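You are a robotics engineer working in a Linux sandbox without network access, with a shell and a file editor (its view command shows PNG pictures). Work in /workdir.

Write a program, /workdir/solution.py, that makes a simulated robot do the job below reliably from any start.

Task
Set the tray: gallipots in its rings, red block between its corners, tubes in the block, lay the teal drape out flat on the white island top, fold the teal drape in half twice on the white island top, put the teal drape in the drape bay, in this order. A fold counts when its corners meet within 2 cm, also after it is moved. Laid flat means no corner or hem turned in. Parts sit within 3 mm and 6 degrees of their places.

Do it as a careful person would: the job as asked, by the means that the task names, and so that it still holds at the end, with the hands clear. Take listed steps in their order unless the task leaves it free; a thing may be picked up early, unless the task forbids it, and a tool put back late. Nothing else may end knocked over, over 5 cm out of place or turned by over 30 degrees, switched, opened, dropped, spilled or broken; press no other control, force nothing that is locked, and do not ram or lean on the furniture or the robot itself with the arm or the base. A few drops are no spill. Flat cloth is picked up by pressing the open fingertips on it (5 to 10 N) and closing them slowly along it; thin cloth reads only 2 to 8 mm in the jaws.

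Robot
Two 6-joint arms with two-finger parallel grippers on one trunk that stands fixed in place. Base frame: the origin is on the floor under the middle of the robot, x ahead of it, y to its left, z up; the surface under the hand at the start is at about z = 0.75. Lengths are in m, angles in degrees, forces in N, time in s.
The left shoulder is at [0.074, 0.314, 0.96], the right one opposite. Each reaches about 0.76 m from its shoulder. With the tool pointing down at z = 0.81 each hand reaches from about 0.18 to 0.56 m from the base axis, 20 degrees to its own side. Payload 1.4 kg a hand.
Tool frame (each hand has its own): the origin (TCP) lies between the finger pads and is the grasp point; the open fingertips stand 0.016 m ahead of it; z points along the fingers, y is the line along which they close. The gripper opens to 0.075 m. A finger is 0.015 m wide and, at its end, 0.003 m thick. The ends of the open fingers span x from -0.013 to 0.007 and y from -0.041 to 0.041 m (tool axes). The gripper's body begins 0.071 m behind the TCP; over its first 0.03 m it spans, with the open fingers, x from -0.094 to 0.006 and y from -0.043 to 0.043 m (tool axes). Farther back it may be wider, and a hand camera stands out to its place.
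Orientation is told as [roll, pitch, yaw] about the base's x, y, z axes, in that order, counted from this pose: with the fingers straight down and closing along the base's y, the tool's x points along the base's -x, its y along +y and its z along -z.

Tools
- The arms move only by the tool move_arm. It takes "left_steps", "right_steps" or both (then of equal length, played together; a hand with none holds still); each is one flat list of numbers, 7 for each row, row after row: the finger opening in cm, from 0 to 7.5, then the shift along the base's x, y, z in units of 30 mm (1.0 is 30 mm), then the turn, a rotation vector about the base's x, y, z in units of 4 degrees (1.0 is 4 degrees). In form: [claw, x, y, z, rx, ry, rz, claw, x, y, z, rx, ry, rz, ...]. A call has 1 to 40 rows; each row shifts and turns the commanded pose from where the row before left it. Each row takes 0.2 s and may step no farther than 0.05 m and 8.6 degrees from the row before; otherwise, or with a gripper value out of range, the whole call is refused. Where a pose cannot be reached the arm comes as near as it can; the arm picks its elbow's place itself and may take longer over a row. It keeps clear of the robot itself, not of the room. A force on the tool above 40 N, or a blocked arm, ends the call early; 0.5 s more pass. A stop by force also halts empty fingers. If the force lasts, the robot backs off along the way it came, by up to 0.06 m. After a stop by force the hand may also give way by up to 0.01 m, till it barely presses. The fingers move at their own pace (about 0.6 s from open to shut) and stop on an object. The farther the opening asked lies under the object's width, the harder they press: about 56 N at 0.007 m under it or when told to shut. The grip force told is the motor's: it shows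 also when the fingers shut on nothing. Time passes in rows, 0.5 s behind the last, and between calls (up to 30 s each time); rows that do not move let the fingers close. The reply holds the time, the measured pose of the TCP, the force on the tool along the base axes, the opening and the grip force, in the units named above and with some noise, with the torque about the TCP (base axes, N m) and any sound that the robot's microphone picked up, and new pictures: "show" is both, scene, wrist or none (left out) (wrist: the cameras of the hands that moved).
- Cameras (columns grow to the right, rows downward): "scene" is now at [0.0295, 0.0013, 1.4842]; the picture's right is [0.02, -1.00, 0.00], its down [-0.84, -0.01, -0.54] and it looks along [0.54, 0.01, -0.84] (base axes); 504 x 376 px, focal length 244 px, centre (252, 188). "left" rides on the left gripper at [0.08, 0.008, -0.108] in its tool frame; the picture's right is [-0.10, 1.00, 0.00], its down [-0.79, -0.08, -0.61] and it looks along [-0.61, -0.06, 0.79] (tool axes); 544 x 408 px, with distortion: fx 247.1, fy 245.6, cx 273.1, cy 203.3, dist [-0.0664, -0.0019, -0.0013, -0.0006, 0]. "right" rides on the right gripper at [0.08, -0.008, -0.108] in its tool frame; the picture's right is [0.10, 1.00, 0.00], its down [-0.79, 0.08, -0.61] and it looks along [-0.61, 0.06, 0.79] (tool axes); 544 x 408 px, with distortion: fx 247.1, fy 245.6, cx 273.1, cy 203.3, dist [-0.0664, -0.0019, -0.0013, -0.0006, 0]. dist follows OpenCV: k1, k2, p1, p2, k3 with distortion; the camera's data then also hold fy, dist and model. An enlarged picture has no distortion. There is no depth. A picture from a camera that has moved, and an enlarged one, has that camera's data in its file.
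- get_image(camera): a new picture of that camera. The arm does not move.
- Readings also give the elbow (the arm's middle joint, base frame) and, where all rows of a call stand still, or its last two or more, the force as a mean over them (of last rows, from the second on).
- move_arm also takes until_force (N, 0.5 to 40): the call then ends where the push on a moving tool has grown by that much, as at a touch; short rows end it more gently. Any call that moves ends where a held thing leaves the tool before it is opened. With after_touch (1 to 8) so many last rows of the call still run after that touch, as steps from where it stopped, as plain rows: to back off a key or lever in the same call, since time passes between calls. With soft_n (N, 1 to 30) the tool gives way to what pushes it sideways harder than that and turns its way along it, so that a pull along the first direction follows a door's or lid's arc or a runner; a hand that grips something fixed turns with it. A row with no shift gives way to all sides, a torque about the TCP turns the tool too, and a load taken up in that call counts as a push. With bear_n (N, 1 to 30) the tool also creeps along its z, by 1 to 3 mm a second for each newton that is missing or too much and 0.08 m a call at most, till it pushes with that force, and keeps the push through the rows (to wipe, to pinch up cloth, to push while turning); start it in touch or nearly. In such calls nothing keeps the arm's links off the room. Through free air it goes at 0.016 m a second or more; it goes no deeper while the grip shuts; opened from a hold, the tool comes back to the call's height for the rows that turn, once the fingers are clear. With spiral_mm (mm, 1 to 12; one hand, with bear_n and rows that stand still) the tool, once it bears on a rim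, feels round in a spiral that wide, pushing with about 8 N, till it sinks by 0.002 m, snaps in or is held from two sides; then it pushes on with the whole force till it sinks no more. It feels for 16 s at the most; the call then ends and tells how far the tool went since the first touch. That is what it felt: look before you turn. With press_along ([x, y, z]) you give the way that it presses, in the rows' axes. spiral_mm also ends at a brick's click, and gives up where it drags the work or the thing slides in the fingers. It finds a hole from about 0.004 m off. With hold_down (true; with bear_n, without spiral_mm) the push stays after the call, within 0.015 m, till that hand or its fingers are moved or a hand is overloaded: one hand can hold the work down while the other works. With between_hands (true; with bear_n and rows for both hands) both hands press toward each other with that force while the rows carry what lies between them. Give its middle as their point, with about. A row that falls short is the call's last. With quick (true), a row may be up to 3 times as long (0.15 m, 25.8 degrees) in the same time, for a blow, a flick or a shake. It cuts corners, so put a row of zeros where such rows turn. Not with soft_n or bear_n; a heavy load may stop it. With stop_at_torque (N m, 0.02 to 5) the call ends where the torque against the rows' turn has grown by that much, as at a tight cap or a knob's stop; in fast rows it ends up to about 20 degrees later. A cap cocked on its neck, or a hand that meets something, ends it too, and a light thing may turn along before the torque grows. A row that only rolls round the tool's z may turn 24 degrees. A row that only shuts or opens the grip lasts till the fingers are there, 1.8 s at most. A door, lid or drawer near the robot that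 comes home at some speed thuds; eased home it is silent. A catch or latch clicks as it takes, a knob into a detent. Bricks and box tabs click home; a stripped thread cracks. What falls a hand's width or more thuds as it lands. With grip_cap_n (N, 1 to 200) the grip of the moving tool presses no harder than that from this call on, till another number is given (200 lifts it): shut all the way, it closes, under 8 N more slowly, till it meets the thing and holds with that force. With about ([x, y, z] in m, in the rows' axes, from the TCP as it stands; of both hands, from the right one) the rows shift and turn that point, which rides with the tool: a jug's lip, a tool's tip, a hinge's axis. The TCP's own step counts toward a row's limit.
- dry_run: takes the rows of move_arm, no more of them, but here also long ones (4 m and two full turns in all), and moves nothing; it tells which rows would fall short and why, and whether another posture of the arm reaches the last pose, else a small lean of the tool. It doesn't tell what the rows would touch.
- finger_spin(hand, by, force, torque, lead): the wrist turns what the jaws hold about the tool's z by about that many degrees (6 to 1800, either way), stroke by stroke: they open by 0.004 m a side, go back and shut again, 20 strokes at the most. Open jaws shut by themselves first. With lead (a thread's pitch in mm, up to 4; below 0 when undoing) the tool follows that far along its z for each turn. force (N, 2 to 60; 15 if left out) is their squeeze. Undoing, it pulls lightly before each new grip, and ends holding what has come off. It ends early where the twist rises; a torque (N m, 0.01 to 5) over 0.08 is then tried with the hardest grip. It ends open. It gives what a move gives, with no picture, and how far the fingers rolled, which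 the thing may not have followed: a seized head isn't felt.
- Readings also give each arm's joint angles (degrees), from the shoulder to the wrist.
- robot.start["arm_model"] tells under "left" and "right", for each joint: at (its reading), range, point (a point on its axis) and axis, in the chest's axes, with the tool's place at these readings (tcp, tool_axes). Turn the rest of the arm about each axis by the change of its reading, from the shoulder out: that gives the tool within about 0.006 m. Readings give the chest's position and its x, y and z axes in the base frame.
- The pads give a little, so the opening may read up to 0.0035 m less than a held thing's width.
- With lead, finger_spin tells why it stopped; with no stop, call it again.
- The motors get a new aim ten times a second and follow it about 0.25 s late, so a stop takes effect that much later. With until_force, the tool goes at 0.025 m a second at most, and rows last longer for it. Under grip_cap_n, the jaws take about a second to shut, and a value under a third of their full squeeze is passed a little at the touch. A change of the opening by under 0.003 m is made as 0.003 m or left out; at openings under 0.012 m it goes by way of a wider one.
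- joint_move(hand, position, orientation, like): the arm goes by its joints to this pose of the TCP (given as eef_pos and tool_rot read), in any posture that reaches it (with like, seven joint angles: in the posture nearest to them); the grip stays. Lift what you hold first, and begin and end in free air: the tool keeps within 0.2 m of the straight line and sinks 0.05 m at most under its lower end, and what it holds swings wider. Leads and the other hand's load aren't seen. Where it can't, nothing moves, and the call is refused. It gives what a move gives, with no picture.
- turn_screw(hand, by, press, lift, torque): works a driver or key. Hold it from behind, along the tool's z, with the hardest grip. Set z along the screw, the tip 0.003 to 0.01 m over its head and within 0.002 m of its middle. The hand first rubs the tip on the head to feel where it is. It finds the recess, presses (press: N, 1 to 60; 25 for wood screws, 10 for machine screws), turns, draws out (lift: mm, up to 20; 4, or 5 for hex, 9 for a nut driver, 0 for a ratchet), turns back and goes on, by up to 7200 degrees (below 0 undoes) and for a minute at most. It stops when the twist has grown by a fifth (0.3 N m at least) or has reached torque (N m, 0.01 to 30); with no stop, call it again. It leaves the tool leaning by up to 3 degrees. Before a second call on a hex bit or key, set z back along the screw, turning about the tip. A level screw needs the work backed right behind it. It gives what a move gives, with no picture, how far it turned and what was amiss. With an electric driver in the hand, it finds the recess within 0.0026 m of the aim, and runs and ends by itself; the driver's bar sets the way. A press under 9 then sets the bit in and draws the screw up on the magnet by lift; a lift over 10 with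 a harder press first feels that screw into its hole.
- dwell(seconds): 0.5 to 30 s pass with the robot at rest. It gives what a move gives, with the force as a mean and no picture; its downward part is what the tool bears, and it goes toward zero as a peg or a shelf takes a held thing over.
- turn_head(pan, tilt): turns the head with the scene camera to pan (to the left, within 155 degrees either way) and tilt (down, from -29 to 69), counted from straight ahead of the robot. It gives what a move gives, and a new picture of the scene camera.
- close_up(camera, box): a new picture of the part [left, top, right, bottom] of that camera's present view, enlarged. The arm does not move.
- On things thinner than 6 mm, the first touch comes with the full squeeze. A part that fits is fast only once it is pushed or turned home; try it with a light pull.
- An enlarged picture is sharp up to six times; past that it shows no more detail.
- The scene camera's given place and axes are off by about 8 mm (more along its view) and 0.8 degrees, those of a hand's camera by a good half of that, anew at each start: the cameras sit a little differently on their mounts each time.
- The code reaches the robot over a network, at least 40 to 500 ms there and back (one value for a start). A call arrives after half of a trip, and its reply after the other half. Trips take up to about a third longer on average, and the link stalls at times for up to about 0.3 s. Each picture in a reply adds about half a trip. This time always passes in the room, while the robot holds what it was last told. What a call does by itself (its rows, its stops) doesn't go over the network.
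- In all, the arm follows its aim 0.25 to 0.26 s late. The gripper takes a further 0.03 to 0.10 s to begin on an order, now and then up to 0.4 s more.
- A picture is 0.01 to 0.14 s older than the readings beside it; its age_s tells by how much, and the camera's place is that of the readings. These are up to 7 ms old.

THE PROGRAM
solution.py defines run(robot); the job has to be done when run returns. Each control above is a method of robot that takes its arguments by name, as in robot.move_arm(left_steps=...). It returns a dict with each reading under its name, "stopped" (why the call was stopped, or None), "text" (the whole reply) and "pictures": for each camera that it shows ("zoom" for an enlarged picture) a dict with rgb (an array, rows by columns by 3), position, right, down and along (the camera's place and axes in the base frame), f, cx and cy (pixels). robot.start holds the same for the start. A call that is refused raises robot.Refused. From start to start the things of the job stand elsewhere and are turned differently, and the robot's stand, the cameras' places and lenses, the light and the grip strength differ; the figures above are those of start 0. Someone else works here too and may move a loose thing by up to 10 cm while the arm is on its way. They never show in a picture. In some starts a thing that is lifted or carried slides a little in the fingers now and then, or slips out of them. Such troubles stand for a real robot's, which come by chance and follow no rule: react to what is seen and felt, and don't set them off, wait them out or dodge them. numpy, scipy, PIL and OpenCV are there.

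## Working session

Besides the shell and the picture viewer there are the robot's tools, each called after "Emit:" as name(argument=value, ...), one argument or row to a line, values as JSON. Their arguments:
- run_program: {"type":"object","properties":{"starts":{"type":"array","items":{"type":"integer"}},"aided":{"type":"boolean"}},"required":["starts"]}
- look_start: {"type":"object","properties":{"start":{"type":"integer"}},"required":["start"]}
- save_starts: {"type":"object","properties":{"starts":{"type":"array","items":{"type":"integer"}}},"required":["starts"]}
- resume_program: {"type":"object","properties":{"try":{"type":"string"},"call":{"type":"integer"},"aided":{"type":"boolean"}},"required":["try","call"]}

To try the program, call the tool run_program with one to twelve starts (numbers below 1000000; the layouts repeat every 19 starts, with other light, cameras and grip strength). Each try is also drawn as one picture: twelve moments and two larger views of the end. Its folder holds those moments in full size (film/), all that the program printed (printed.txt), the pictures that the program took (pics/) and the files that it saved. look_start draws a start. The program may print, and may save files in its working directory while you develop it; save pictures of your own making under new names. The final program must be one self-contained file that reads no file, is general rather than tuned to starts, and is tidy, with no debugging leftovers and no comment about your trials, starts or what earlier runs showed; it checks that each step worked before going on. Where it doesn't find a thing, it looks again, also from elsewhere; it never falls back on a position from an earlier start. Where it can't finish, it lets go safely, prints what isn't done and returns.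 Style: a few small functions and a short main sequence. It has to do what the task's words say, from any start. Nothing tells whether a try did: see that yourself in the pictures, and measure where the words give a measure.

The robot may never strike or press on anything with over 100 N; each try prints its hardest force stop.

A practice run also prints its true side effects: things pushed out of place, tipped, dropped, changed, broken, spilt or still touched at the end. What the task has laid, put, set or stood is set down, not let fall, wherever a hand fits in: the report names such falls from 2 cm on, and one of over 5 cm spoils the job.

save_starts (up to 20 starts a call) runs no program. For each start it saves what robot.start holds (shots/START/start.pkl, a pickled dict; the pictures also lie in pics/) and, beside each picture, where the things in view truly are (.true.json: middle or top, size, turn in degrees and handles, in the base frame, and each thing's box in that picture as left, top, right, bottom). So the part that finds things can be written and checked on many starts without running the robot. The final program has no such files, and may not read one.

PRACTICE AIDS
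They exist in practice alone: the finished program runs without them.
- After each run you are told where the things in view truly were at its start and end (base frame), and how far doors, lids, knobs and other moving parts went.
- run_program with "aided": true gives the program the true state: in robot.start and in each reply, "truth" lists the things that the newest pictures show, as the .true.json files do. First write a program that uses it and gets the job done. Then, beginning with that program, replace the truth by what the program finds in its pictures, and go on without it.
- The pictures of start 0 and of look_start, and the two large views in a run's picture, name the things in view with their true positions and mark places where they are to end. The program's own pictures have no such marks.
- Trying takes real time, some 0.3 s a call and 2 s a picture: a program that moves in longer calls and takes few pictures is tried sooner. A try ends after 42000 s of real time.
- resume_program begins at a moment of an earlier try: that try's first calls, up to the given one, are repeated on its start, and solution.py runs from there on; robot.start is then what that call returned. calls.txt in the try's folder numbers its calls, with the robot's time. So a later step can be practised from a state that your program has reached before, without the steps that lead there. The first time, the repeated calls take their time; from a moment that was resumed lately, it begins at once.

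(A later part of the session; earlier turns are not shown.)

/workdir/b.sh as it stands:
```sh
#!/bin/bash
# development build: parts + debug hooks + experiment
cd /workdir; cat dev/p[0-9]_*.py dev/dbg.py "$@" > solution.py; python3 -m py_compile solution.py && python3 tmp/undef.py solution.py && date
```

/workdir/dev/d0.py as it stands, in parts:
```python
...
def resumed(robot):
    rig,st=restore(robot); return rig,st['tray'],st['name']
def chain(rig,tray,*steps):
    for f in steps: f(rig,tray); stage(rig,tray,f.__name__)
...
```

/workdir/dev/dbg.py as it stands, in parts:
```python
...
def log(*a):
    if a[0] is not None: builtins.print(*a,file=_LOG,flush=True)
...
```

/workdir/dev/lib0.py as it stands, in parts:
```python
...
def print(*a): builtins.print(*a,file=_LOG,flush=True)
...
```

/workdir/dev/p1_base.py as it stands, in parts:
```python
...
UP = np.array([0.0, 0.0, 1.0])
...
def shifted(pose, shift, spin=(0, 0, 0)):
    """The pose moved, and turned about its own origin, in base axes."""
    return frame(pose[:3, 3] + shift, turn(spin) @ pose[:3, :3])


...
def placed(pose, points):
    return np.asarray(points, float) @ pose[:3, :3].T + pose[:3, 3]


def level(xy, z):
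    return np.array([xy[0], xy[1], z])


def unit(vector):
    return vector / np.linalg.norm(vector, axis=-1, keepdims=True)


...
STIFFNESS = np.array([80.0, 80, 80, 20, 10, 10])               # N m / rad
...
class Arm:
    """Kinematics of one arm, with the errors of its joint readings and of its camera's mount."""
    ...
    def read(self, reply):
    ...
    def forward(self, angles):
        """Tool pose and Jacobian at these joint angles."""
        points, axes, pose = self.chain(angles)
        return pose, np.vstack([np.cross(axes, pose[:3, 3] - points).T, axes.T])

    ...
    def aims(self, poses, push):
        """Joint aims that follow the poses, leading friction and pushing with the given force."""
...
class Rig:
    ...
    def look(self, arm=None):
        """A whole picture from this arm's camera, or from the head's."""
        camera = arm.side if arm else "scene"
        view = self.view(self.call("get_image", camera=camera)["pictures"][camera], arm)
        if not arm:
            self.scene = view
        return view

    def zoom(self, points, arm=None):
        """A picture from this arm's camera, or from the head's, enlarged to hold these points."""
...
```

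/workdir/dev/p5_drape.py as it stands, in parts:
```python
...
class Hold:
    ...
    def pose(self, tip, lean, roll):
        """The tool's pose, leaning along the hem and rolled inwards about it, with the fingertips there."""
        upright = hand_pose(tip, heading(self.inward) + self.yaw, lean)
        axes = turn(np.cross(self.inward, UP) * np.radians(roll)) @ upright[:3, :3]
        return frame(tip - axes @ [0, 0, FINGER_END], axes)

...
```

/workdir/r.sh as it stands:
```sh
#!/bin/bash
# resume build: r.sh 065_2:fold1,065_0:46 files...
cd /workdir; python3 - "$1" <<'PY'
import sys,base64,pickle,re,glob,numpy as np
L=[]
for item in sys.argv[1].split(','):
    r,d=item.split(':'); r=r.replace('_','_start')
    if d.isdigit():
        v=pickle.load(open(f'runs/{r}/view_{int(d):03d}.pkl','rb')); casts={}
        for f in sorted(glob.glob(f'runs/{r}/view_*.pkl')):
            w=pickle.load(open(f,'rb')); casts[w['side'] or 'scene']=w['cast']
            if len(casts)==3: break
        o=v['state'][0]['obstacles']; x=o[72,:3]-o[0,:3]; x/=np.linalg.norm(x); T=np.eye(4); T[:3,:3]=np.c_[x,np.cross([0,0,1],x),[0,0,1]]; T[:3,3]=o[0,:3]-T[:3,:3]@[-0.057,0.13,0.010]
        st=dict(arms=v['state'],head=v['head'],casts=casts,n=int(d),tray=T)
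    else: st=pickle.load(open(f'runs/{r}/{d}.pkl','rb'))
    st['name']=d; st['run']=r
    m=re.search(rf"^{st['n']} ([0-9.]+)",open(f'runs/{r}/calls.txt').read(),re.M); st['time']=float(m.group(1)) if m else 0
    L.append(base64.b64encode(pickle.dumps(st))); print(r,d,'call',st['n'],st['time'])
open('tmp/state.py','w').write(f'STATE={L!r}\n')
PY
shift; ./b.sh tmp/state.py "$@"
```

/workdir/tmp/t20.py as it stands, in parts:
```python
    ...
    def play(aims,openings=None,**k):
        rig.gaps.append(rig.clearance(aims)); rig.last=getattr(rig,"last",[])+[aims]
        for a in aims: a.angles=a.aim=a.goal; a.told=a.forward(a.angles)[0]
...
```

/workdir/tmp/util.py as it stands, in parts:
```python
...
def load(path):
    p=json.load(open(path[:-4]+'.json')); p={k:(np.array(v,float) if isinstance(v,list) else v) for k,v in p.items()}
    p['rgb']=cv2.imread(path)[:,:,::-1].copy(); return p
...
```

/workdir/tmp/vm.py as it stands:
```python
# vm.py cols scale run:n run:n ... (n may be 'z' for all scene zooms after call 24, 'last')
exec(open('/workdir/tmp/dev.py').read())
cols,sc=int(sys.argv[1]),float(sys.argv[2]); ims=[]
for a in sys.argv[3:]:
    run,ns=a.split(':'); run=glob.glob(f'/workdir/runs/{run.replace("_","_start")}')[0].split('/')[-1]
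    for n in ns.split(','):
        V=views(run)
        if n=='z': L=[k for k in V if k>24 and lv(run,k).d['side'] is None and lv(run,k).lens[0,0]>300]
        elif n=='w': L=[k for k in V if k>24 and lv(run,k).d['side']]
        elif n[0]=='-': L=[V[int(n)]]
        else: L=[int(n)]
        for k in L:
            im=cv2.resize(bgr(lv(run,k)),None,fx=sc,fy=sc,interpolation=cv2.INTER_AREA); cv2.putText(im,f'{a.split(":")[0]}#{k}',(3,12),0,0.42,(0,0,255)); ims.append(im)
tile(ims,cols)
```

View /workdir/tmp/m.png

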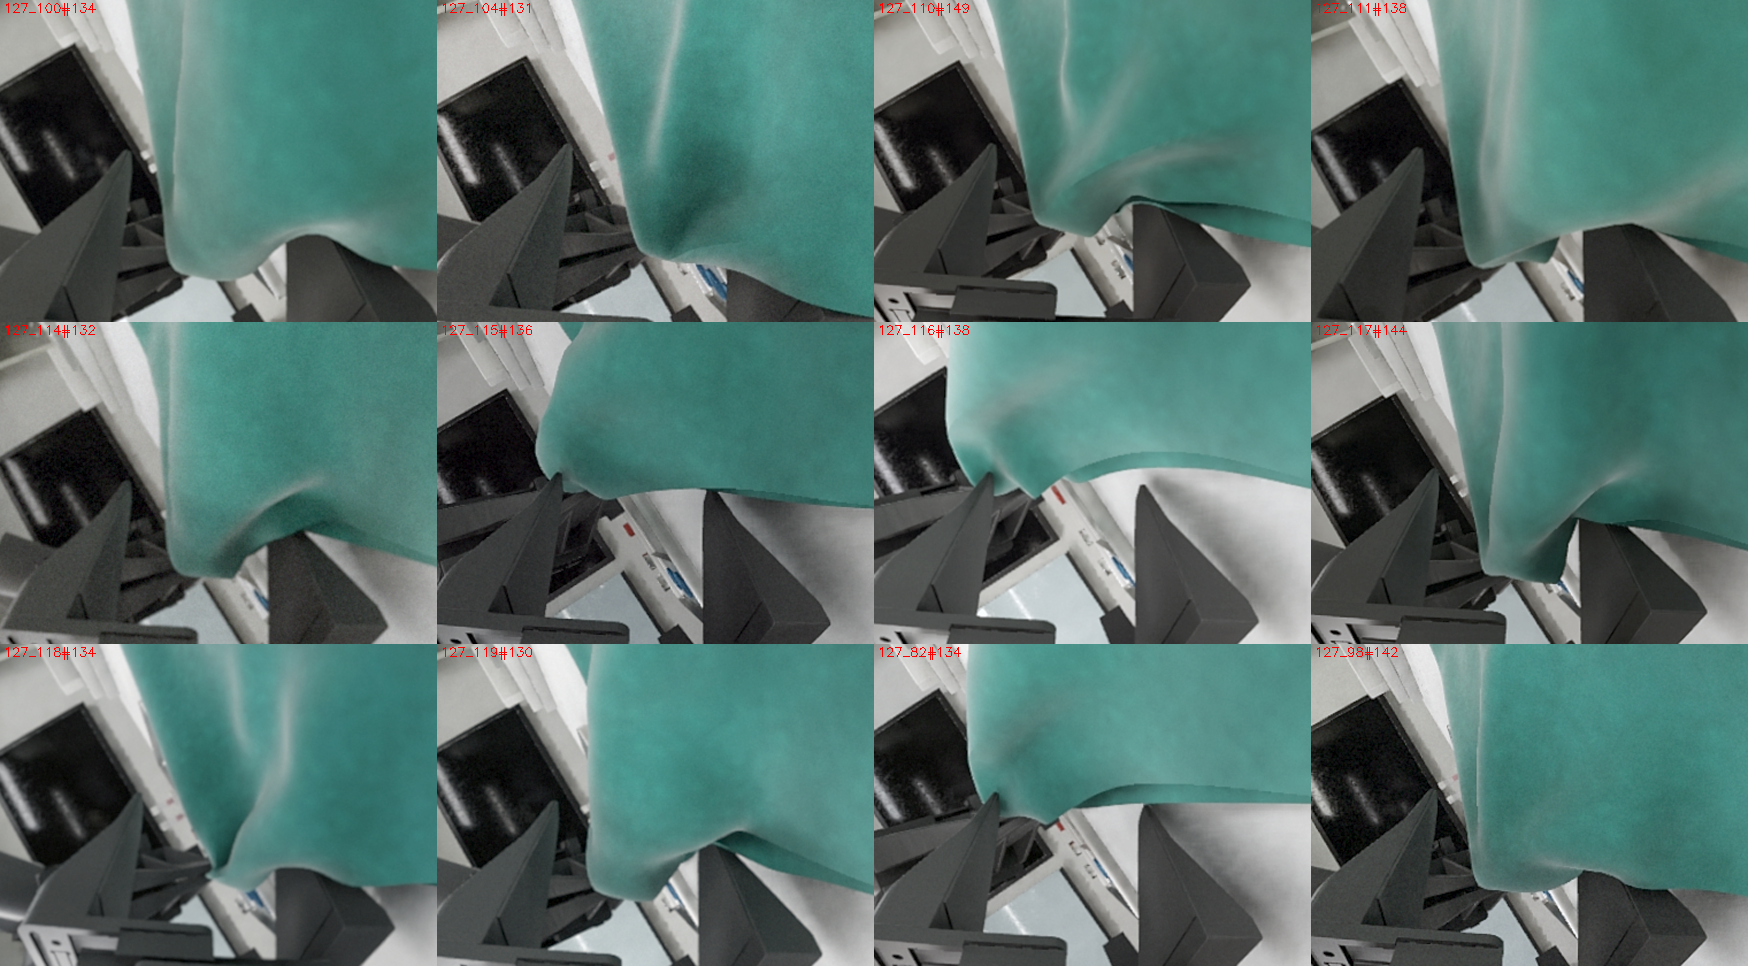

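```bash
cd /workdir && cat dev/d0.py dev/e47.py dev/e45.py dev/e44.py; cat dev/dbg.py | head -120
```

```text
FREE=[None]; BOX=[None]; P={}
def V(name,default): return P.get(name,default)
NAMES={GALLIPOT:'steel gallipot',BLOCK:'red tube block',TUBE:'flushing tube'}
def check(part,tray,pose):
    if not TRUTH: return
    O=level(np.array(TRUTH['transfer tray'][0]['centre'])+[-0.1277,-0.0012,0],FLOOR); c=placed(np.linalg.inv(tray)@pose,UP*part.size[2]/2)
    if part is TUBE: O=np.array(TRUTH['red tube block'][0]['centre'])-UP*0.014-CORNERS
    t=min(TRUTH[NAMES[part]],key=lambda t:np.linalg.norm(t['centre']-O-c))
    log('NOTE    true-est',((t['centre']-O-c)*1000).round(1),'tilt',t['tilt'])
def failed():
    import traceback; e=sys.exc_info()[1]; log('NOTE FAILED',repr(e),[(fr.name,fr.lineno) for fr in traceback.extract_tb(e.__traceback__)])
def guarded(f):
    def run(robot):
        try: f(robot)
        except Exception: failed()
    return run
def mm(v): return (np.asarray(v)*1000).round().astype(int).tolist()
FOUR=((0,3),(1,3),(2,3)); TWO=((0,3),(1,2))
def pairs(rig,name,ps=TWO):
    if not TRUTH: return
    c=corners(rig); log('NOTE',name,[mm(c[a]-c[b]) for a,b in ps],'max',int(1000*max(np.linalg.norm(c[a]-c[b]) for a,b in (ps if len(ps)==2 else [(i,j) for i in range(4) for j in range(i)]))))
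def note_free(hold,corner,free):
    if not TRUTH: return
    c=np.array(TRUTH['teal drape'][0]['own_corners']); true=c[np.linalg.norm(c-free[hold],axis=1).argmin()]
    log('NOTE free',hold.arm.side,None if corner is None else (mm((corner-free[hold])[:2]),mm((corner-true)[:2])))
def note_release(rig,ends):
    if TRUTH: corners(rig)
    f=FREE[0]; FREE[0]=None
    if BOX[0] is not None: log('PEEKM', rig.zoom(BOX[0]).n); log('PEEKR', rig.look(rig.right).n)
    log('NOTE release',[(mm(h.tip-(f[h] if f else 0)),'took',mm([h.taken,h.reach]),'z',h.arm.pose[:3,2].round(2).tolist(),'y',h.arm.pose[:3,1].round(2).tolist()) for h in ends])
def peek(rig,arm):
    if TRUTH: log('PEEKW',rig.zoom(placed(arm.pose,[[0,0.06,0.05],[0,-0.06,0.05],[0,0,-0.03]]),arm).n)
def hang(rig):
    if TRUTH:
        c=corners(rig); m=c[:2].mean(0); log('NOTE key hang',mm(c[:2,2]-TOP),'C',mm(c[2]-level(c[1],TOP)),'D',mm(c[3]-level(c[0],TOP))); log('PEEKH',_N[0])
def stage(rig,tray,name):
    name='turned' if name=='turn_strip' else name
    ps=dict(lay_flat=((0,1),(3,2)),fold_once=TWO,turned=TWO,fold_again=FOUR,fold_strip=FOUR,stow=FOUR).get(name)
    if ps:
        if name=='stow': survey_drape(rig)
        if name!='lay_flat': log('PEEK',_N[0])
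        pairs(None,name,ps)
    dump(rig,name,tray=tray)
def set_tubes(rig,tray):
    for arm in rig.arms: arm.obstacles = np.vstack([rim_balls(tray), *(part.balls(tray @ frame(place)) for part, place in PLACES)]) + [0, 0, 0, 0.003]
def resumed(robot):
    rig,st=restore(robot); return rig,st['tray'],st['name']
def chain(rig,tray,*steps):
    for f in steps: f(rig,tray); stage(rig,tray,f.__name__)
LAYOUTS={0: [0.434, -0.245], 1: [0.413, -0.225], 2: [0.353, -0.274], 3: [0.429, -0.178], 4: [0.443, -0.259], 5: [0.461, -0.187], 6: [0.432, -0.176], 7: [0.428, -0.198], 8: [0.418, -0.247], 9: [0.462, -0.344], 10: [0.485, -0.261], 11: [0.469, -0.171], 12: [0.436, -0.18], 13: [0.36, -0.146], 14: [0.379, -0.332], 15: [0.414, -0.339], 16: [0.407, -0.274], 17: [0.376, -0.252], 18: [0.411, -0.253]}
def layout(robot):
    c=np.array([t for t in robot.start['truth'] if t['name']=='teal drape'][0]['centre'][:2])
    return min(LAYOUTS,key=lambda k:np.linalg.norm(c-LAYOUTS[k]))
main=run; run=guarded(main)
P['play']=0.04
@guarded
def run(robot):
    rig,tray,name=resumed(robot); chain(rig,tray,*[fold_once,turn_strip,fold_again,stow][['lay_flat','fold_once','turned','fold_again'].index(name):3])
JOB[0]=('x',set_tubes); P['play']=0.04
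@guarded
def run(robot):
    log('NOTE key V',len(P)); main(robot)
P['play']=0.04
@guarded
def run(robot):
    if layout(robot)%2: P.update(ahead=0.0)
    log('NOTE key V',len(P)); main(robot)

# ---- development only
import builtins, pickle, time, sys
np.set_printoptions(precision=4,suppress=True,linewidth=200)
_LOG=open("log.txt","w")
def log(*a):
    if a[0] is not None: builtins.print(*a,file=_LOG,flush=True)
QUALITY=[]
def quality(spare): QUALITY[:] = np.round(spare).astype(int).tolist()
TRUTH={}
_call=Rig.call
_N=[0]
_T=[time.process_time()]
def call(self,tool,**kw):
    cpu=time.process_time()-_T[0]
    r=_call(self,tool,**kw); _N[0]+=1; _T[0]=time.process_time()
    if r.get('truth'):
        names={t['name'] for t in r['truth']}
        for n in names: TRUTH[n]=[t for t in r['truth'] if t['name']==n]
    s=f"#{_N[0]} {tool} t={r.get('time')}"+(f" cpu={cpu:.1f}" if cpu>1 else '')
    for a in self.arms:
        if a.side+'_steps' in kw:
            e=''
            if hasattr(a,'goal'): e='err '+str(((a.forward(a.angles)[0]-a.forward(a.goal)[0])[:3,3]*1000).round(1))+str(np.degrees(a.angles-a.goal).round(1))
            s+=f" | {a.side[0]} n={len(kw[a.side+'_steps'])//7} at {a.point} {e} F{a.force} w={a.width} g={r[a.side+'_grasp_force']}"
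    s+=' '+str({k:v for k,v in kw.items() if not k.endswith('_steps')} or '')
    extra=[l for l in r['text'].split('\n') if not l.startswith(('time','left_','right_','chest','head','left joints','right joints')) and 'times; it has' not in l]
    log(s,*extra)
    return r
Rig.call=call
_view=Rig.view
VIEWS=[]
def view(self,picture,arm=None):
    v=_view(self,picture,arm); v.n=_N[0]
    pickle.dump(dict(n=_N[0],picture={k:x for k,x in picture.items()},pose=v.pose,side=arm and arm.side,tool=arm.pose if arm else None,width=arm.width if arm else None,arms=[a.pose for a in self.arms],state=[{k:x for k,x in a.__dict__.items()} for a in self.arms],head=self.head_errors,cast=self.casts[arm.side if arm else 'scene'],truth=dict(TRUTH)),open(f'view_{_N[0]:03d}.pkl','wb'))
    return v
Rig.view=view
def dump(rig,name,**extra):
    pickle.dump(dict(arms=[{k:v for k,v in a.__dict__.items()} for a in rig.arms],head=rig.head_errors,casts=rig.casts,eyes=[(rig.eyes[a][0].pose,rig.eyes[a][0].lens,rig.eyes[a][0].dist,rig.eyes[a][0].size,rig.eyes[a][1]) for a in rig.arms],n=_N[0],**extra),open(name+'.pkl','wb'))
    log('DUMP',name,'at call',_N[0])
def drape_truth(rig):
    t=TRUTH.get('teal drape')
    if t: log('DRAPE',{k:v for k,v in t[0].items() if k not in('name','corners')}); return np.array(t[0]['own_corners'])

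def restore(robot):
    import base64
    sts=[pickle.loads(base64.b64decode(x)) for x in STATE]
    st=min(sts,key=lambda st:sum(np.abs(np.radians(robot.start[d['side']+'_joint angles'])[JOINTS]-d['angles']).sum() for d in st['arms'])+abs(st['time']-robot.start['time'])*(0.01 if st['time'] else 0))
    rig=Rig.__new__(Rig); rig.robot=robot; rig.arms=[]
    for d in st['arms']:
        a=Arm.__new__(Arm); a.obstacles=np.zeros((0,4)); a.__dict__.update(d); rig.arms.append(a)
    rig.left,rig.right=rig.arms; rig.head_errors=st['head']; _N[0]=st['n']
    rig.casts=st.get('casts') or {c:np.ones(3) for c in('scene','left','right')}
    rig.eyes={}
    for a,e in zip(rig.arms,st.get('eyes',[None,None])):
        if e is None: rig.eyes[a]=(rig.look(a),a.pose); continue
        v=View.__new__(View); v.pose,v.lens,v.dist,v.size=e[:4]; rig.eyes[a]=(v,e[4])
    rig.look()
    return rig,st
def corners(rig=None):
    if not TRUTH: return np.zeros((4,3))
    if rig: rig.look()
    t=TRUTH['teal drape'][0]; c=np.array(t['own_corners'])
    log('DRAPE',(c[:,:3]*1000).round().astype(int).tolist(),{k:v for k,v in t.items() if k not in('name','corners','own_corners','box','centre','size')})
    return c
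def snap(rig,pts=None):
    c=corners(rig) if pts is None else pts
    m=np.array(TRUTH['teal drape'][0]['centre']); pts=np.vstack([c,m])
    return rig.zoom(np.vstack([pts+[0.06,0.06,0],pts-[0.06,0.06,0]]))

_clear=Rig.clearance
def clearance(self,aims):
    c=_clear(self,aims)
    if c<0.03: log('NOTE key clearance',round(c,3))
    for a,L in aims.items():
        ob=min(ball_gap(a.hull(q+a.offsets),a.obstacles[a.obstacles[:,2]>TOP+0.015]) for q in L)
        if ob<0.004: log('NOTE key obstacle',a.side[0],round(ob,3),_N[0]+1)
    return c
Rig.clearance=clearance
def again(rig,hold,free):
    v=rig.look(hold.arm); log('PEEKF',v.n)
    c=sight_corner(teal_outline(v), free[hold], hold.along, -hold.inward, 0.03)
    return None if c is None else mm((c-free[hold])[:2])
```

```bash
cd /workdir && cat > dev/e51.py <<'EOF'
@guarded
def run(robot):
    rig,tray,name=resumed(robot)
    log('PEEKQ',rig.look(rig.left).n)
    p=rig.left.point
    log('PEEKQ',rig.zoom(p+np.array([[0.08,0.1,0],[-0.14,-0.14,0]])).n)
    log('NOTE L',rig.left.pose.round(3).tolist(),'R',rig.right.pose.round(3).tolist())
    a=rig.right
    # raise the aim by 4 mm at a time
    goal=a.forward(a.goal+a.offsets)[0]
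    for k in range(1,4):
        rig.play({a:a.aims([shifted(goal,UP*0.004*k)],np.zeros(3))})
    log('PEEKQ',rig.look(rig.right).n)
EOF
./r.sh 127_115:136,127_116:138,127_82:134 dev/d0.py dev/e51.py
```

```text
127_start115 136 call 136 296.1
127_start116 138 call 138 302.4
127_start82 134 call 134 263.7
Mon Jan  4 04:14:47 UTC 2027
```

Emit:
resume_program(
  try="127_start115",
  call=136,
  aided=true,
)

```text
start 115: the program ran to its end; ended at 303 s after 9 calls; force stops 0; side effects: et drape is still touched; picture: runs/128_start115/film.png
truly, at the start (base frame, m): steel gallipot middle [0.282, 0.377, 0.765], turned 84.0 degrees; steel gallipot middle [0.344, 0.351, 0.765], turned -84.0 degrees; red tube block middle [0.429, 0.376, 0.764], turned -93.0 degrees; flushing tube middle [0.496, 0.386, 0.794], turned -88.0 degrees; flushing tube middle [0.54, 0.387, 0.794], turned -88.0 degrees; teal drape middle [0.413, -0.225, 0.756], its own corners [[0.325, -0.072, 0.751], [0.269, -0.42, 0.751], [0.482, -0.356, 0.751], [0.538, -0.023, 0.752]], 47% lying open; white island top top [0.475, -0.165, 0.75], turned -90.0 degrees; drape bay top [0.486, 0.18, 0.754], turned -90.0 degrees; transfer tray middle [0.428, 0.18, 0.76], turned -90.0 degrees; island labels drawer middle [0.36, 0.115, 0.617], slid to 0.0 (shut 0.0, open 0.361); white tube stand middle [0.518, 0.387, 0.763], turned -88.0 degrees
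truly, at the end (base frame, m): steel gallipot middle [0.282, 0.377, 0.765], turned 84.0 degrees; steel gallipot middle [0.344, 0.351, 0.765], turned -84.0 degrees; red tube block middle [0.429, 0.376, 0.764], turned -93.0 degrees; teal drape middle [0.576, -0.2, 0.76], its own corners [[0.74, -0.31, 0.77], [0.394, -0.248, 0.762], [0.392, -0.249, 0.751], [0.742, -0.31, 0.752]], 44% lying open; white island top top [0.475, -0.165, 0.75], turned -90.0 degrees; drape bay top [0.486, 0.18, 0.754], turned -90.0 degrees; transfer tray middle [0.428, 0.18, 0.76], turned -90.0 degrees; island labels drawer middle [0.36, 0.115, 0.617], slid to 0.0 (shut 0.0, open 0.361); island fourth cable flap middle [0.808, -0.013, 0.742], turned to -0.0 degrees (shut 0.0, open 95.0); island denuding drawer middle [0.36, -0.495, 0.617], slid to 0.0 (shut 0.0, open 0.361)
truly, parts that move: island labels drawer slides from 0 (shut) to 361 (open) mm: 0 at the start, 0 to 0 on the way, 0 at the end; island denuding drawer slides from 0 (shut) to 361 (open) mm: 0 at the start, 0 to 0 on the way, 0 at the end; island tissue drawer slides from 0 (shut) to 361 (open) mm: 0 at the start, 0 to 0 on the way, 0 at the end; island blocks drawer slides from 0 (shut) to 361 (open) mm: 0 at the start, 0 to 0 on the way, 0 at the end; island fourth cable flap turns from 0 (shut) to 95 (open) degrees: -0 at the start, -0 to -0 on the way, -0 at the end; island third cable flap turns from 0 (shut) to 95 (open) degrees: -0 at the start, -0 to -0 on the way, -0 at the end
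```

```bash
cd /workdir && cut -c1-330 runs/128_start115/log.txt; python3 tmp/vm.py 3 1.1 128_115:138,139,143
```

```text
#137 get_image t=None {'camera': 'left'} taken
#138 get_image t=None {'camera': 'right'} taken
#139 get_image t=None {'camera': 'scene'} taken
#140 get_image t=None {'camera': 'left'} taken
PEEKQ 140
#141 close_up t=None {'camera': 'scene', 'box': [237, 165, 321, 227]}
PEEKQ 141
NOTE L [[-0.15, 0.988, -0.027, 0.459], [0.526, 0.057, -0.849, -0.108], [-0.837, -0.141, -0.528, 0.799], [0.0, 0.0, 0.0, 1.0]] R [[0.556, -0.609, 0.566, 0.432], [-0.714, -0.002, 0.7, -0.16], [-0.426, -0.793, -0.436, 0.794], [0.0, 0.0, 0.0, 1.0]]
#142 move_arm t=299.8 | r n=1 at [ 0.4319 -0.1603  0.7969] err [-15.2  12.1  -4.9][ 0.6 -0.3  1.   1.4 -3.7 -0.3] F[-6.  -0.3 -3.7] w=0.0744 g=0.0 
#143 move_arm t=300.9 | r n=1 at [ 0.4322 -0.1612  0.7987] err [-14.7  11.2  -7.1][ 0.6  0.1  0.8  1.4 -3.5 -0.3] F[-5.1  1.5 -2.7] w=0.0744 g=0.1 
#144 move_arm t=302.1 | r n=1 at [ 0.4328 -0.1626  0.8015] err [-14.    9.8  -8.4][ 0.6  0.1  0.7  1.9 -3.  -0.2] F[-4.4  1.  -0.3] w=0.0744 g=0.1 
#145 get_image t=None {'camera': 'right'} taken
PEEKQ 145Traceback (most recent call last):
  File "/workdir/tmp/vm.py", line 13, in <module>
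    im=cv2.resize(bgr(lv(run,k)),None,fx=sc,fy=sc,interpolation=cv2.INTER_AREA); cv2.putText(im,f'{a.split(":")[0]}#{k}',(3,12),0,0.42,(0,0,255)); ims.append(im)
                      ~~^^^^^^^
  File "<string>", line 6, in lv
FileNotFoundError: [Errno 2] No such file or directory: '/workdir/runs/128_start115/view_143.pkl'
```

View /workdir/tmp/m.png

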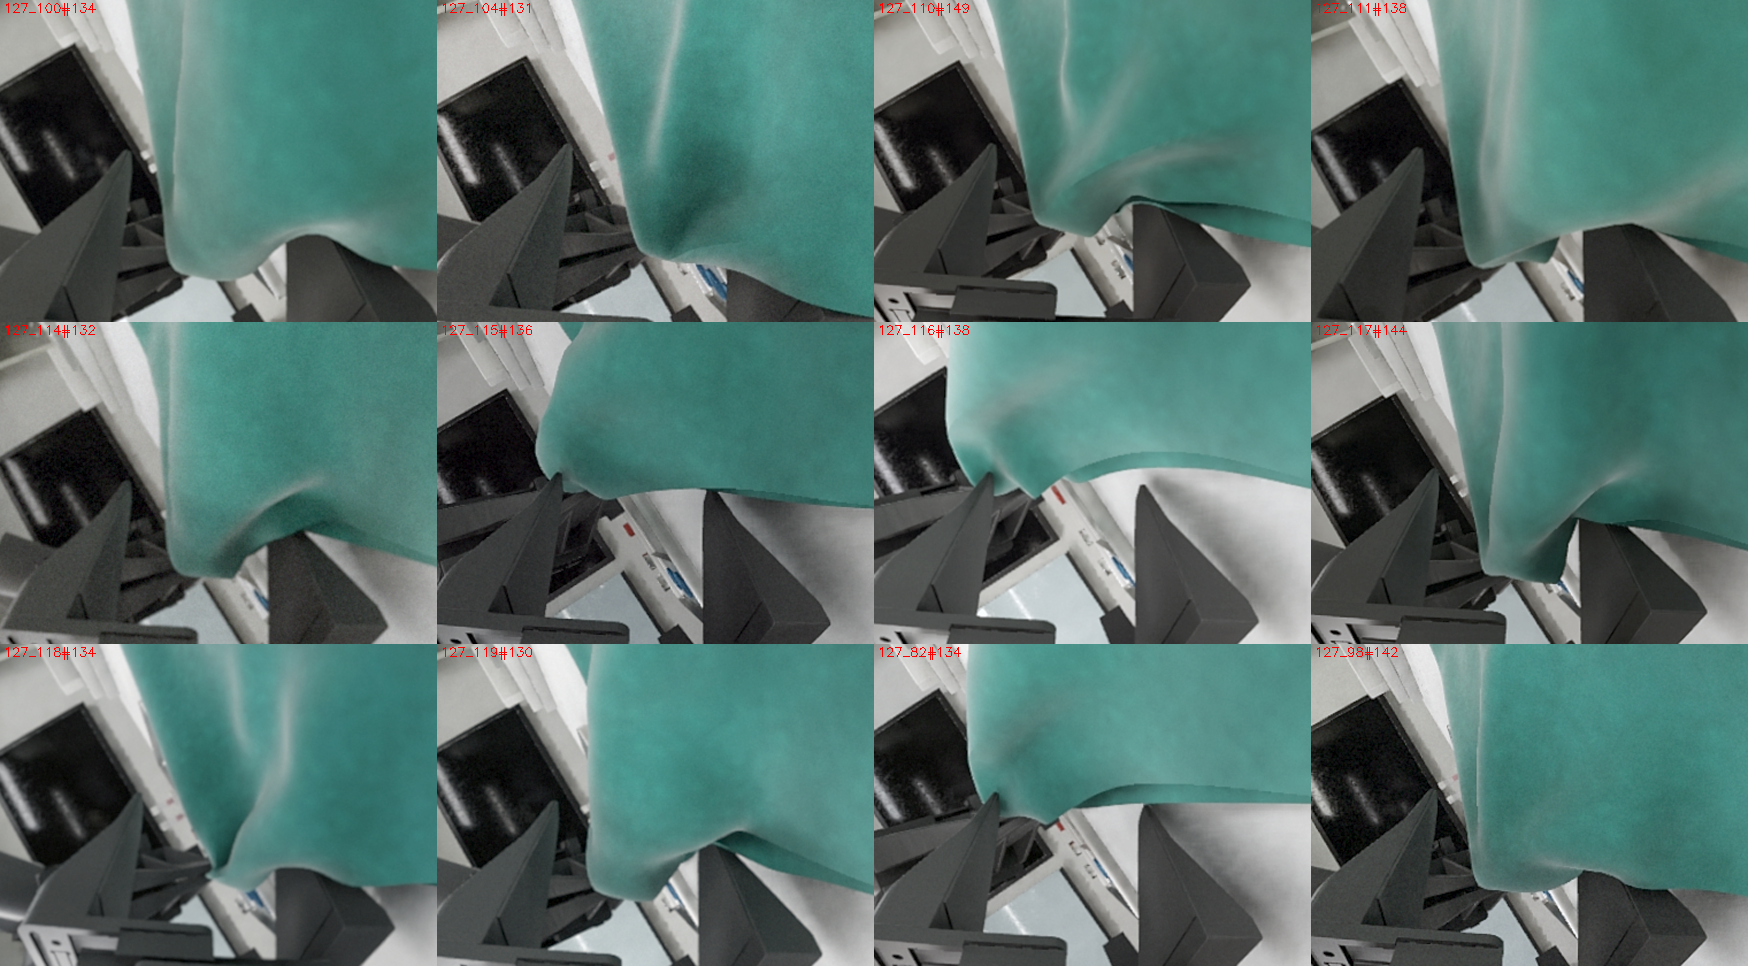

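```bash
cd /workdir && python3 tmp/vm.py 2 1.5 128_115:138,140,141,145
```

```text
(no output)
```

View /workdir/tmp/m.png

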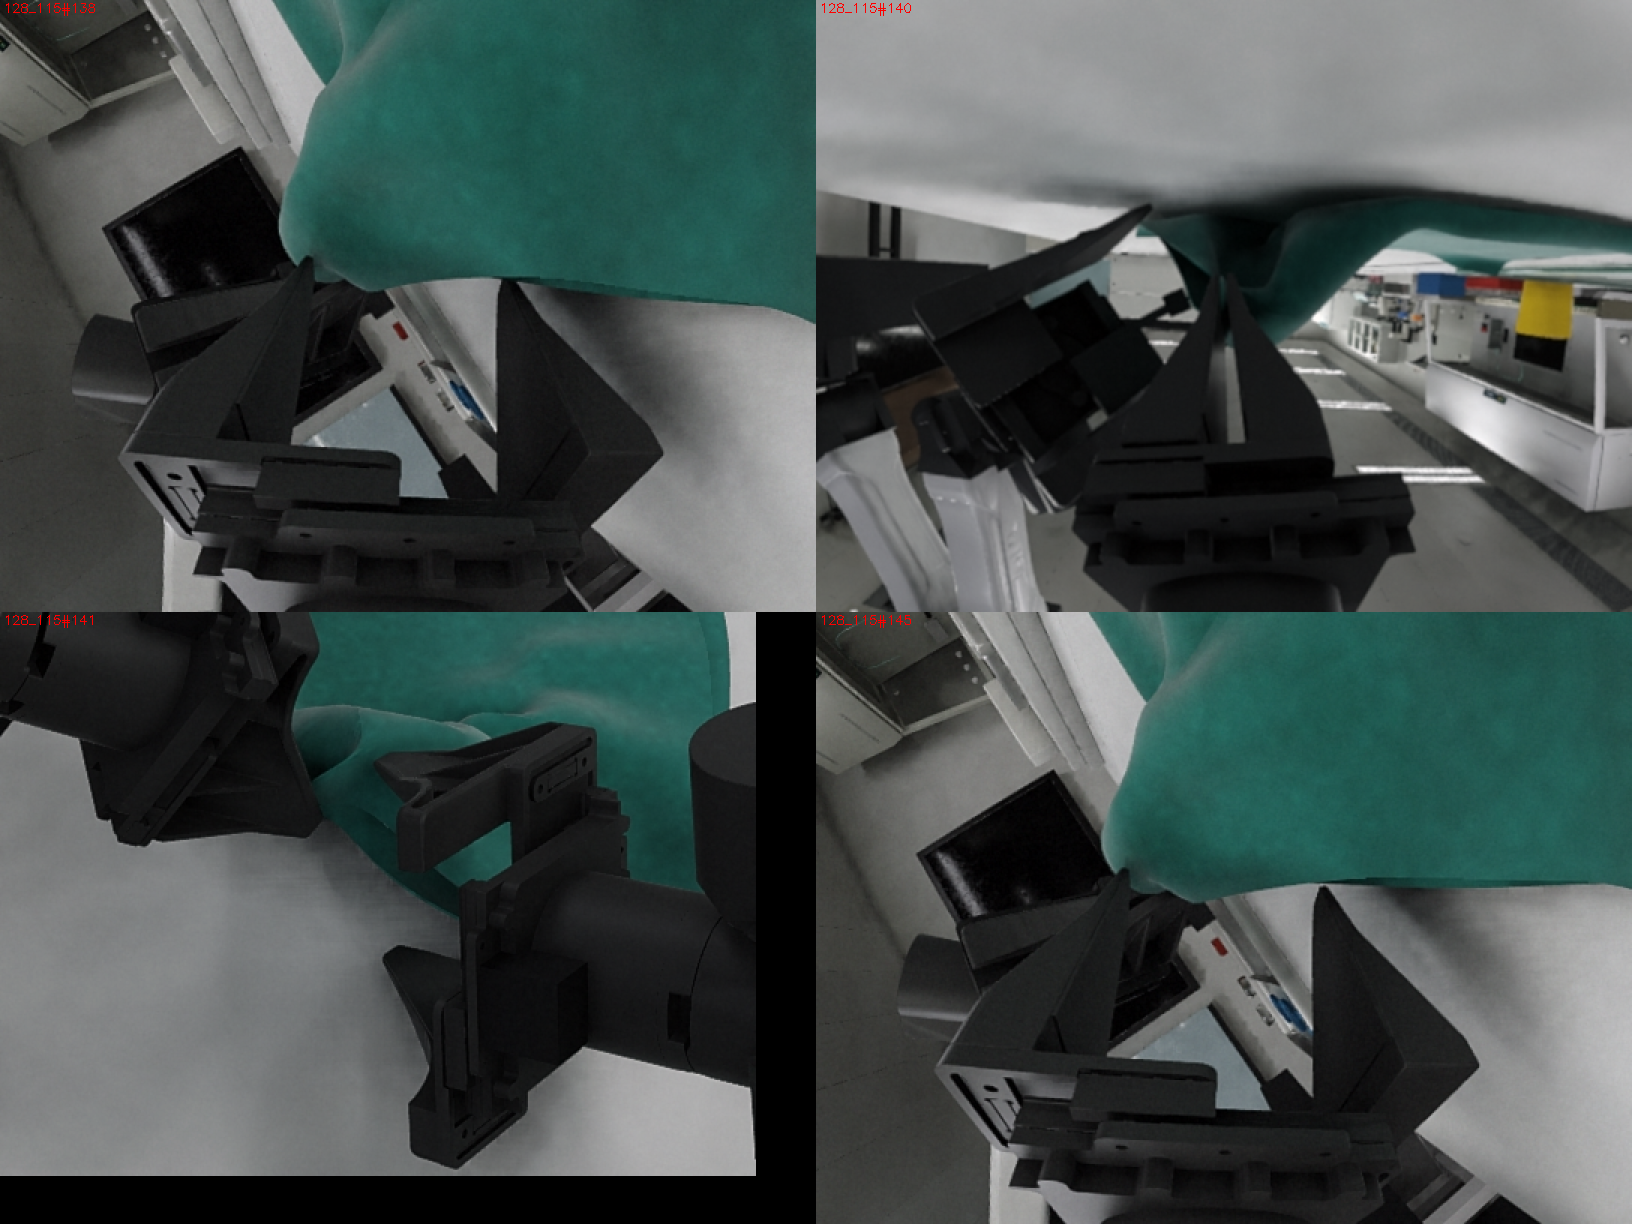

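```bash
cd /workdir && cat > dev/e51.py <<'EOF'
@guarded
def run(robot):
    rig,tray,name=resumed(robot)
    a=rig.right
    goal=a.forward(a.goal+a.offsets)[0]
    y=goal[:3,1]; al=unit(np.cross(UP,level(y,0))); al*=np.sign(al[1])
    for k in range(1,5):
        rig.play({a:a.aims([shifted(goal,-al*0.006*k)],np.zeros(3))})
        log('PEEKQ',rig.look(rig.right).n)
EOF
./r.sh 127_115:136,127_116:138,127_82:134 dev/d0.py dev/e51.py; python3 tmp/t27.py 127 | tail -16
```

```text
127_start115 136 call 136 296.1
127_start116 138 call 138 302.4
127_start82 134 call 134 263.7
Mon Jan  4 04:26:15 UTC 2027
[  1.6  -5.1 -10.7  -9.1] [4.5 2.1 4.  1.6] [12.3  4.1] [6.  2.2]
[5 8 6 5 4 1 6 4 1 1 5 3]
[13  8 10 13 13 11  5 26 13 11  4 22]
```

Emit:
resume_program(
  try="127_start115",
  call=136,
  aided=true,
)

```text
start 115: the program ran to its end; ended at 304 s after 11 calls; force stops 0; side effects: et drape is still touched; picture: runs/129_start115/film.png
truly, at the start (base frame, m): steel gallipot middle [0.282, 0.377, 0.765], turned 84.0 degrees; steel gallipot middle [0.344, 0.351, 0.765], turned -84.0 degrees; red tube block middle [0.429, 0.376, 0.764], turned -93.0 degrees; flushing tube middle [0.496, 0.386, 0.794], turned -88.0 degrees; flushing tube middle [0.54, 0.387, 0.794], turned -88.0 degrees; teal drape middle [0.413, -0.225, 0.756], its own corners [[0.325, -0.072, 0.751], [0.269, -0.42, 0.751], [0.482, -0.356, 0.751], [0.538, -0.023, 0.752]], 47% lying open; white island top top [0.475, -0.165, 0.75], turned -90.0 degrees; drape bay top [0.486, 0.18, 0.754], turned -90.0 degrees; transfer tray middle [0.428, 0.18, 0.76], turned -90.0 degrees; island labels drawer middle [0.36, 0.115, 0.617], slid to 0.0 (shut 0.0, open 0.361);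 white tube stand middle [0.518, 0.387, 0.763], turned -88.0 degrees
truly, at the end (base frame, m): steel gallipot middle [0.282, 0.377, 0.765], turned 84.0 degrees; steel gallipot middle [0.344, 0.351, 0.765], turned -84.0 degrees; flushing tube middle [0.54, 0.387, 0.794], turned -88.0 degrees; teal drape middle [0.573, -0.204, 0.763], its own corners [[0.74, -0.309, 0.77], [0.403, -0.243, 0.767], [0.393, -0.257, 0.751], [0.742, -0.31, 0.752]], 43% lying open; white island top top [0.475, -0.165, 0.75], turned -90.0 degrees; drape bay top [0.486, 0.18, 0.754], turned -90.0 degrees; transfer tray middle [0.428, 0.18, 0.76], turned -90.0 degrees; island labels drawer middle [0.36, 0.115, 0.617], slid to 0.0 (shut 0.0, open 0.361); island denuding drawer middle [0.36, -0.495, 0.617], slid to 0.0 (shut 0.0, open 0.361); island fourth cable flap middle [0.808, -0.013, 0.742], turned to -0.0 degrees (shut 0.0, open 95.0)
truly, parts that move: island labels drawer slides from 0 (shut) to 361 (open) mm: 0 at the start, 0 to 0 on the way, 0 at the end; island fourth cable flap turns from 0 (shut) to 95 (open) degrees: -0 at the start, -0 to -0 on the way, -0 at the end; island denuding drawer slides from 0 (shut) to 361 (open) mm: 0 at the start, 0 to 0 on the way, 0 at the end
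```

```bash
cd /workdir && grep move_arm runs/129_start115/log.txt | cut -c1-200; python3 tmp/vm.py 4 0.8 129_115:141,143,145,147
```

```text
#140 move_arm t=298.9 | r n=1 at [ 0.4354 -0.1704  0.7931] err [-11.3   8.   -4.7][ 0.4  0.1  0.8  0.7 -2.6 -0.3] F[-5.3 -0.1 -1.9] w=0.0744 g=0.1 
#142 move_arm t=300.6 | r n=1 at [ 0.4458 -0.1834  0.7983] err [-0.6  1.1  0.6][-0.1 -0.1  0.   0.1 -0.6 -0.1] F[-0.7  0.9 -3.7] w=0.0748 g=0.1 
#144 move_arm t=302.1 | r n=1 at [ 0.4449 -0.1921  0.7972] err [-1.2 -1.6 -0.6][-0.1 -0.2  0.3  0.1  0.4 -0.1] F[ 1.1  0.2 -3.4] w=0.0748 g=0.0 
#146 move_arm t=303.7 | r n=1 at [ 0.447  -0.1974  0.7996] err [ 1.1 -0.8  1.9][-0.  -0.4 -0.   0.2  0.4  0.4] F[-1.7  0.3 -0.3] w=0.0748 g=0.1 
```

View /workdir/tmp/m.png

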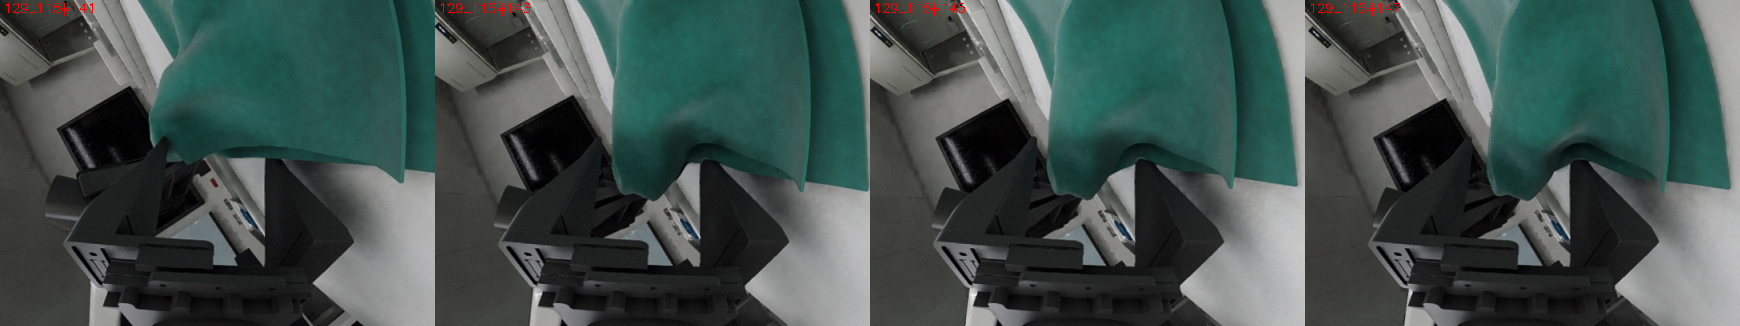

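```bash
cd /workdir && cat tmp/dev.py | head -30; cat > tmp/t28.py <<'EOF'
exec(open('tmp/dev.py').read())
import re
for run in ['127_start115','127_start116','127_start82','127_start100','127_start110','127_start98']:
    L=open(f'runs/{run}/log.txt').read()
    ns=[int(x) for x in re.findall(r'PEEKE (\d+)',L)]
    seen=set()
    for n in ns:
        v=pickle.load(open(f'runs/{run}/view_{n:03d}.pkl','rb'))
        if v['side'] in seen: continue
        seen.add(v['side'])
        a=Arm.__new__(Arm); a.__dict__.update(v['state'][v['side']=='right'])
        pts,axes,pose=a.chain(a.goal)
        tip=placed(pose,[0,np.copysign(0.04,-pose[2,1]),0.016])
        J=np.cross(axes,tip-pts).T; C=J@np.diag(1/STIFFNESS)@J.T
        inw=unit(level(pose[:3,1]*np.sign(pose[2,1]),0)); al=np.cross(UP,inw)*(1 if v['side']=='right' else -1)
        print(run,v['side'],'Czz %.2f mm/N'%(C[2,2]*1000),[round(float(C[2]@(inw*np.cos(t)-al*np.sin(t))/C[2,2]),2) for t in np.radians([0,15,30,45,60,75,90])],np.degrees(a.goal).round())
EOF
python3 tmp/t28.py
```

```text
import sys,glob,pickle,numpy as np,cv2
np.set_printoptions(precision=4,suppress=True,linewidth=200)
src=''.join(open(f).read() for f in sorted(glob.glob('/workdir/dev/p[0-9]_*.py')))
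exec(compile(src,'sol','exec'),globals())
def lv(run,n,true=True):
    d=pickle.load(open(f'/workdir/runs/{run}/view_{n:03d}.pkl','rb'))
    v=View(d['picture'],lambda c:d['pose'],d.get('cast',np.ones(3))); v.d=d
    return v
def bgr(v): return np.clip(v.rgb[...,::-1],0,255).astype(np.uint8).copy()
def tile(ims,cols,out='/workdir/tmp/m.png'):
    h=max(i.shape[0] for i in ims); w=max(i.shape[1] for i in ims); rows=-(-len(ims)//cols)
    M=np.zeros((rows*h,cols*w,3),np.uint8)
    for k,im in enumerate(ims):
        if im.ndim==2: im=np.dstack([im]*3)
        r,c=divmod(k,cols); M[r*h:r*h+im.shape[0],c*w:c*w+im.shape[1]]=im
    cv2.imwrite(out,M)
def dots(im,px,col=(0,0,255),sc=1,r=0):
    for p in np.reshape(px,(-1,2)):
        q=(p+0.5)*sc-0.5
        if r: cv2.circle(im,(int(round(q[0])),int(round(q[1]))),r,col,1)
        elif 0<=round(q[1])<im.shape[0] and 0<=round(q[0])<im.shape[1]: im[int(round(q[1])),int(round(q[0]))]=col
    return im

def mkarm(d):
    d=dict(obstacles=np.zeros((0,4)))|d
    a=Arm.__new__(Arm); a.__dict__.update(d); return a
def arm_of(v): return mkarm(v.d['state'][0 if v.d['side']=='left' else 1])
def views(run): return sorted(int(f.split('_')[-1][:-4]) for f in glob.glob(f'/workdir/runs/{run}/view_*.pkl'))
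127_start115 right Czz 4.49 mm/N [0.73, 0.62, 0.48, 0.3, 0.1, -0.11, -0.31] [ 12.  35. 152. -68.  57. -80.]
127_start116 right Czz 4.06 mm/N [0.74, 0.63, 0.47, 0.27, 0.06, -0.15, -0.36] [  5.  39. 144. -59.  49. -80.]
127_start116 left Czz 9.61 mm/N [0.3, 0.19, 0.06, -0.07, -0.2, -0.32, -0.41] [ 59.  67.  72. -23.  94. -59.]
127_start82 right Czz 4.67 mm/N [0.67, 0.57, 0.43, 0.26, 0.07, -0.12, -0.3] [ 10.  39. 143. -63.  51. -79.]
127_start100 right Czz 4.68 mm/N [0.7, 0.61, 0.49, 0.33, 0.15, -0.04, -0.23] [ 10.  39. 141. -59.  48. -85.]
127_start100 left Czz 9.36 mm/N [0.33, 0.22, 0.1, -0.04, -0.17, -0.29, -0.38] [ 55.  61.  83. -31.  92. -63.]
127_start110 right Czz 4.07 mm/N [0.69, 0.6, 0.47, 0.31, 0.12, -0.07, -0.26] [  2.  36. 151. -67.  45. -85.]
127_start110 left Czz 10.07 mm/N [0.26, 0.16, 0.04, -0.08, -0.19, -0.29, -0.37] [ 60.  64.  78. -32.  90. -62.]
127_start98 right Czz 4.95 mm/N [0.65, 0.57, 0.46, 0.31, 0.14, -0.04, -0.22] [  9.  38. 141. -61.  48. -85.]
127_start98 left Czz 9.74 mm/N [0.17, 0.06, -0.06, -0.18, -0.28, -0.36, -0.42] [ 57.  60.  86. -38.  96. -54.]
```

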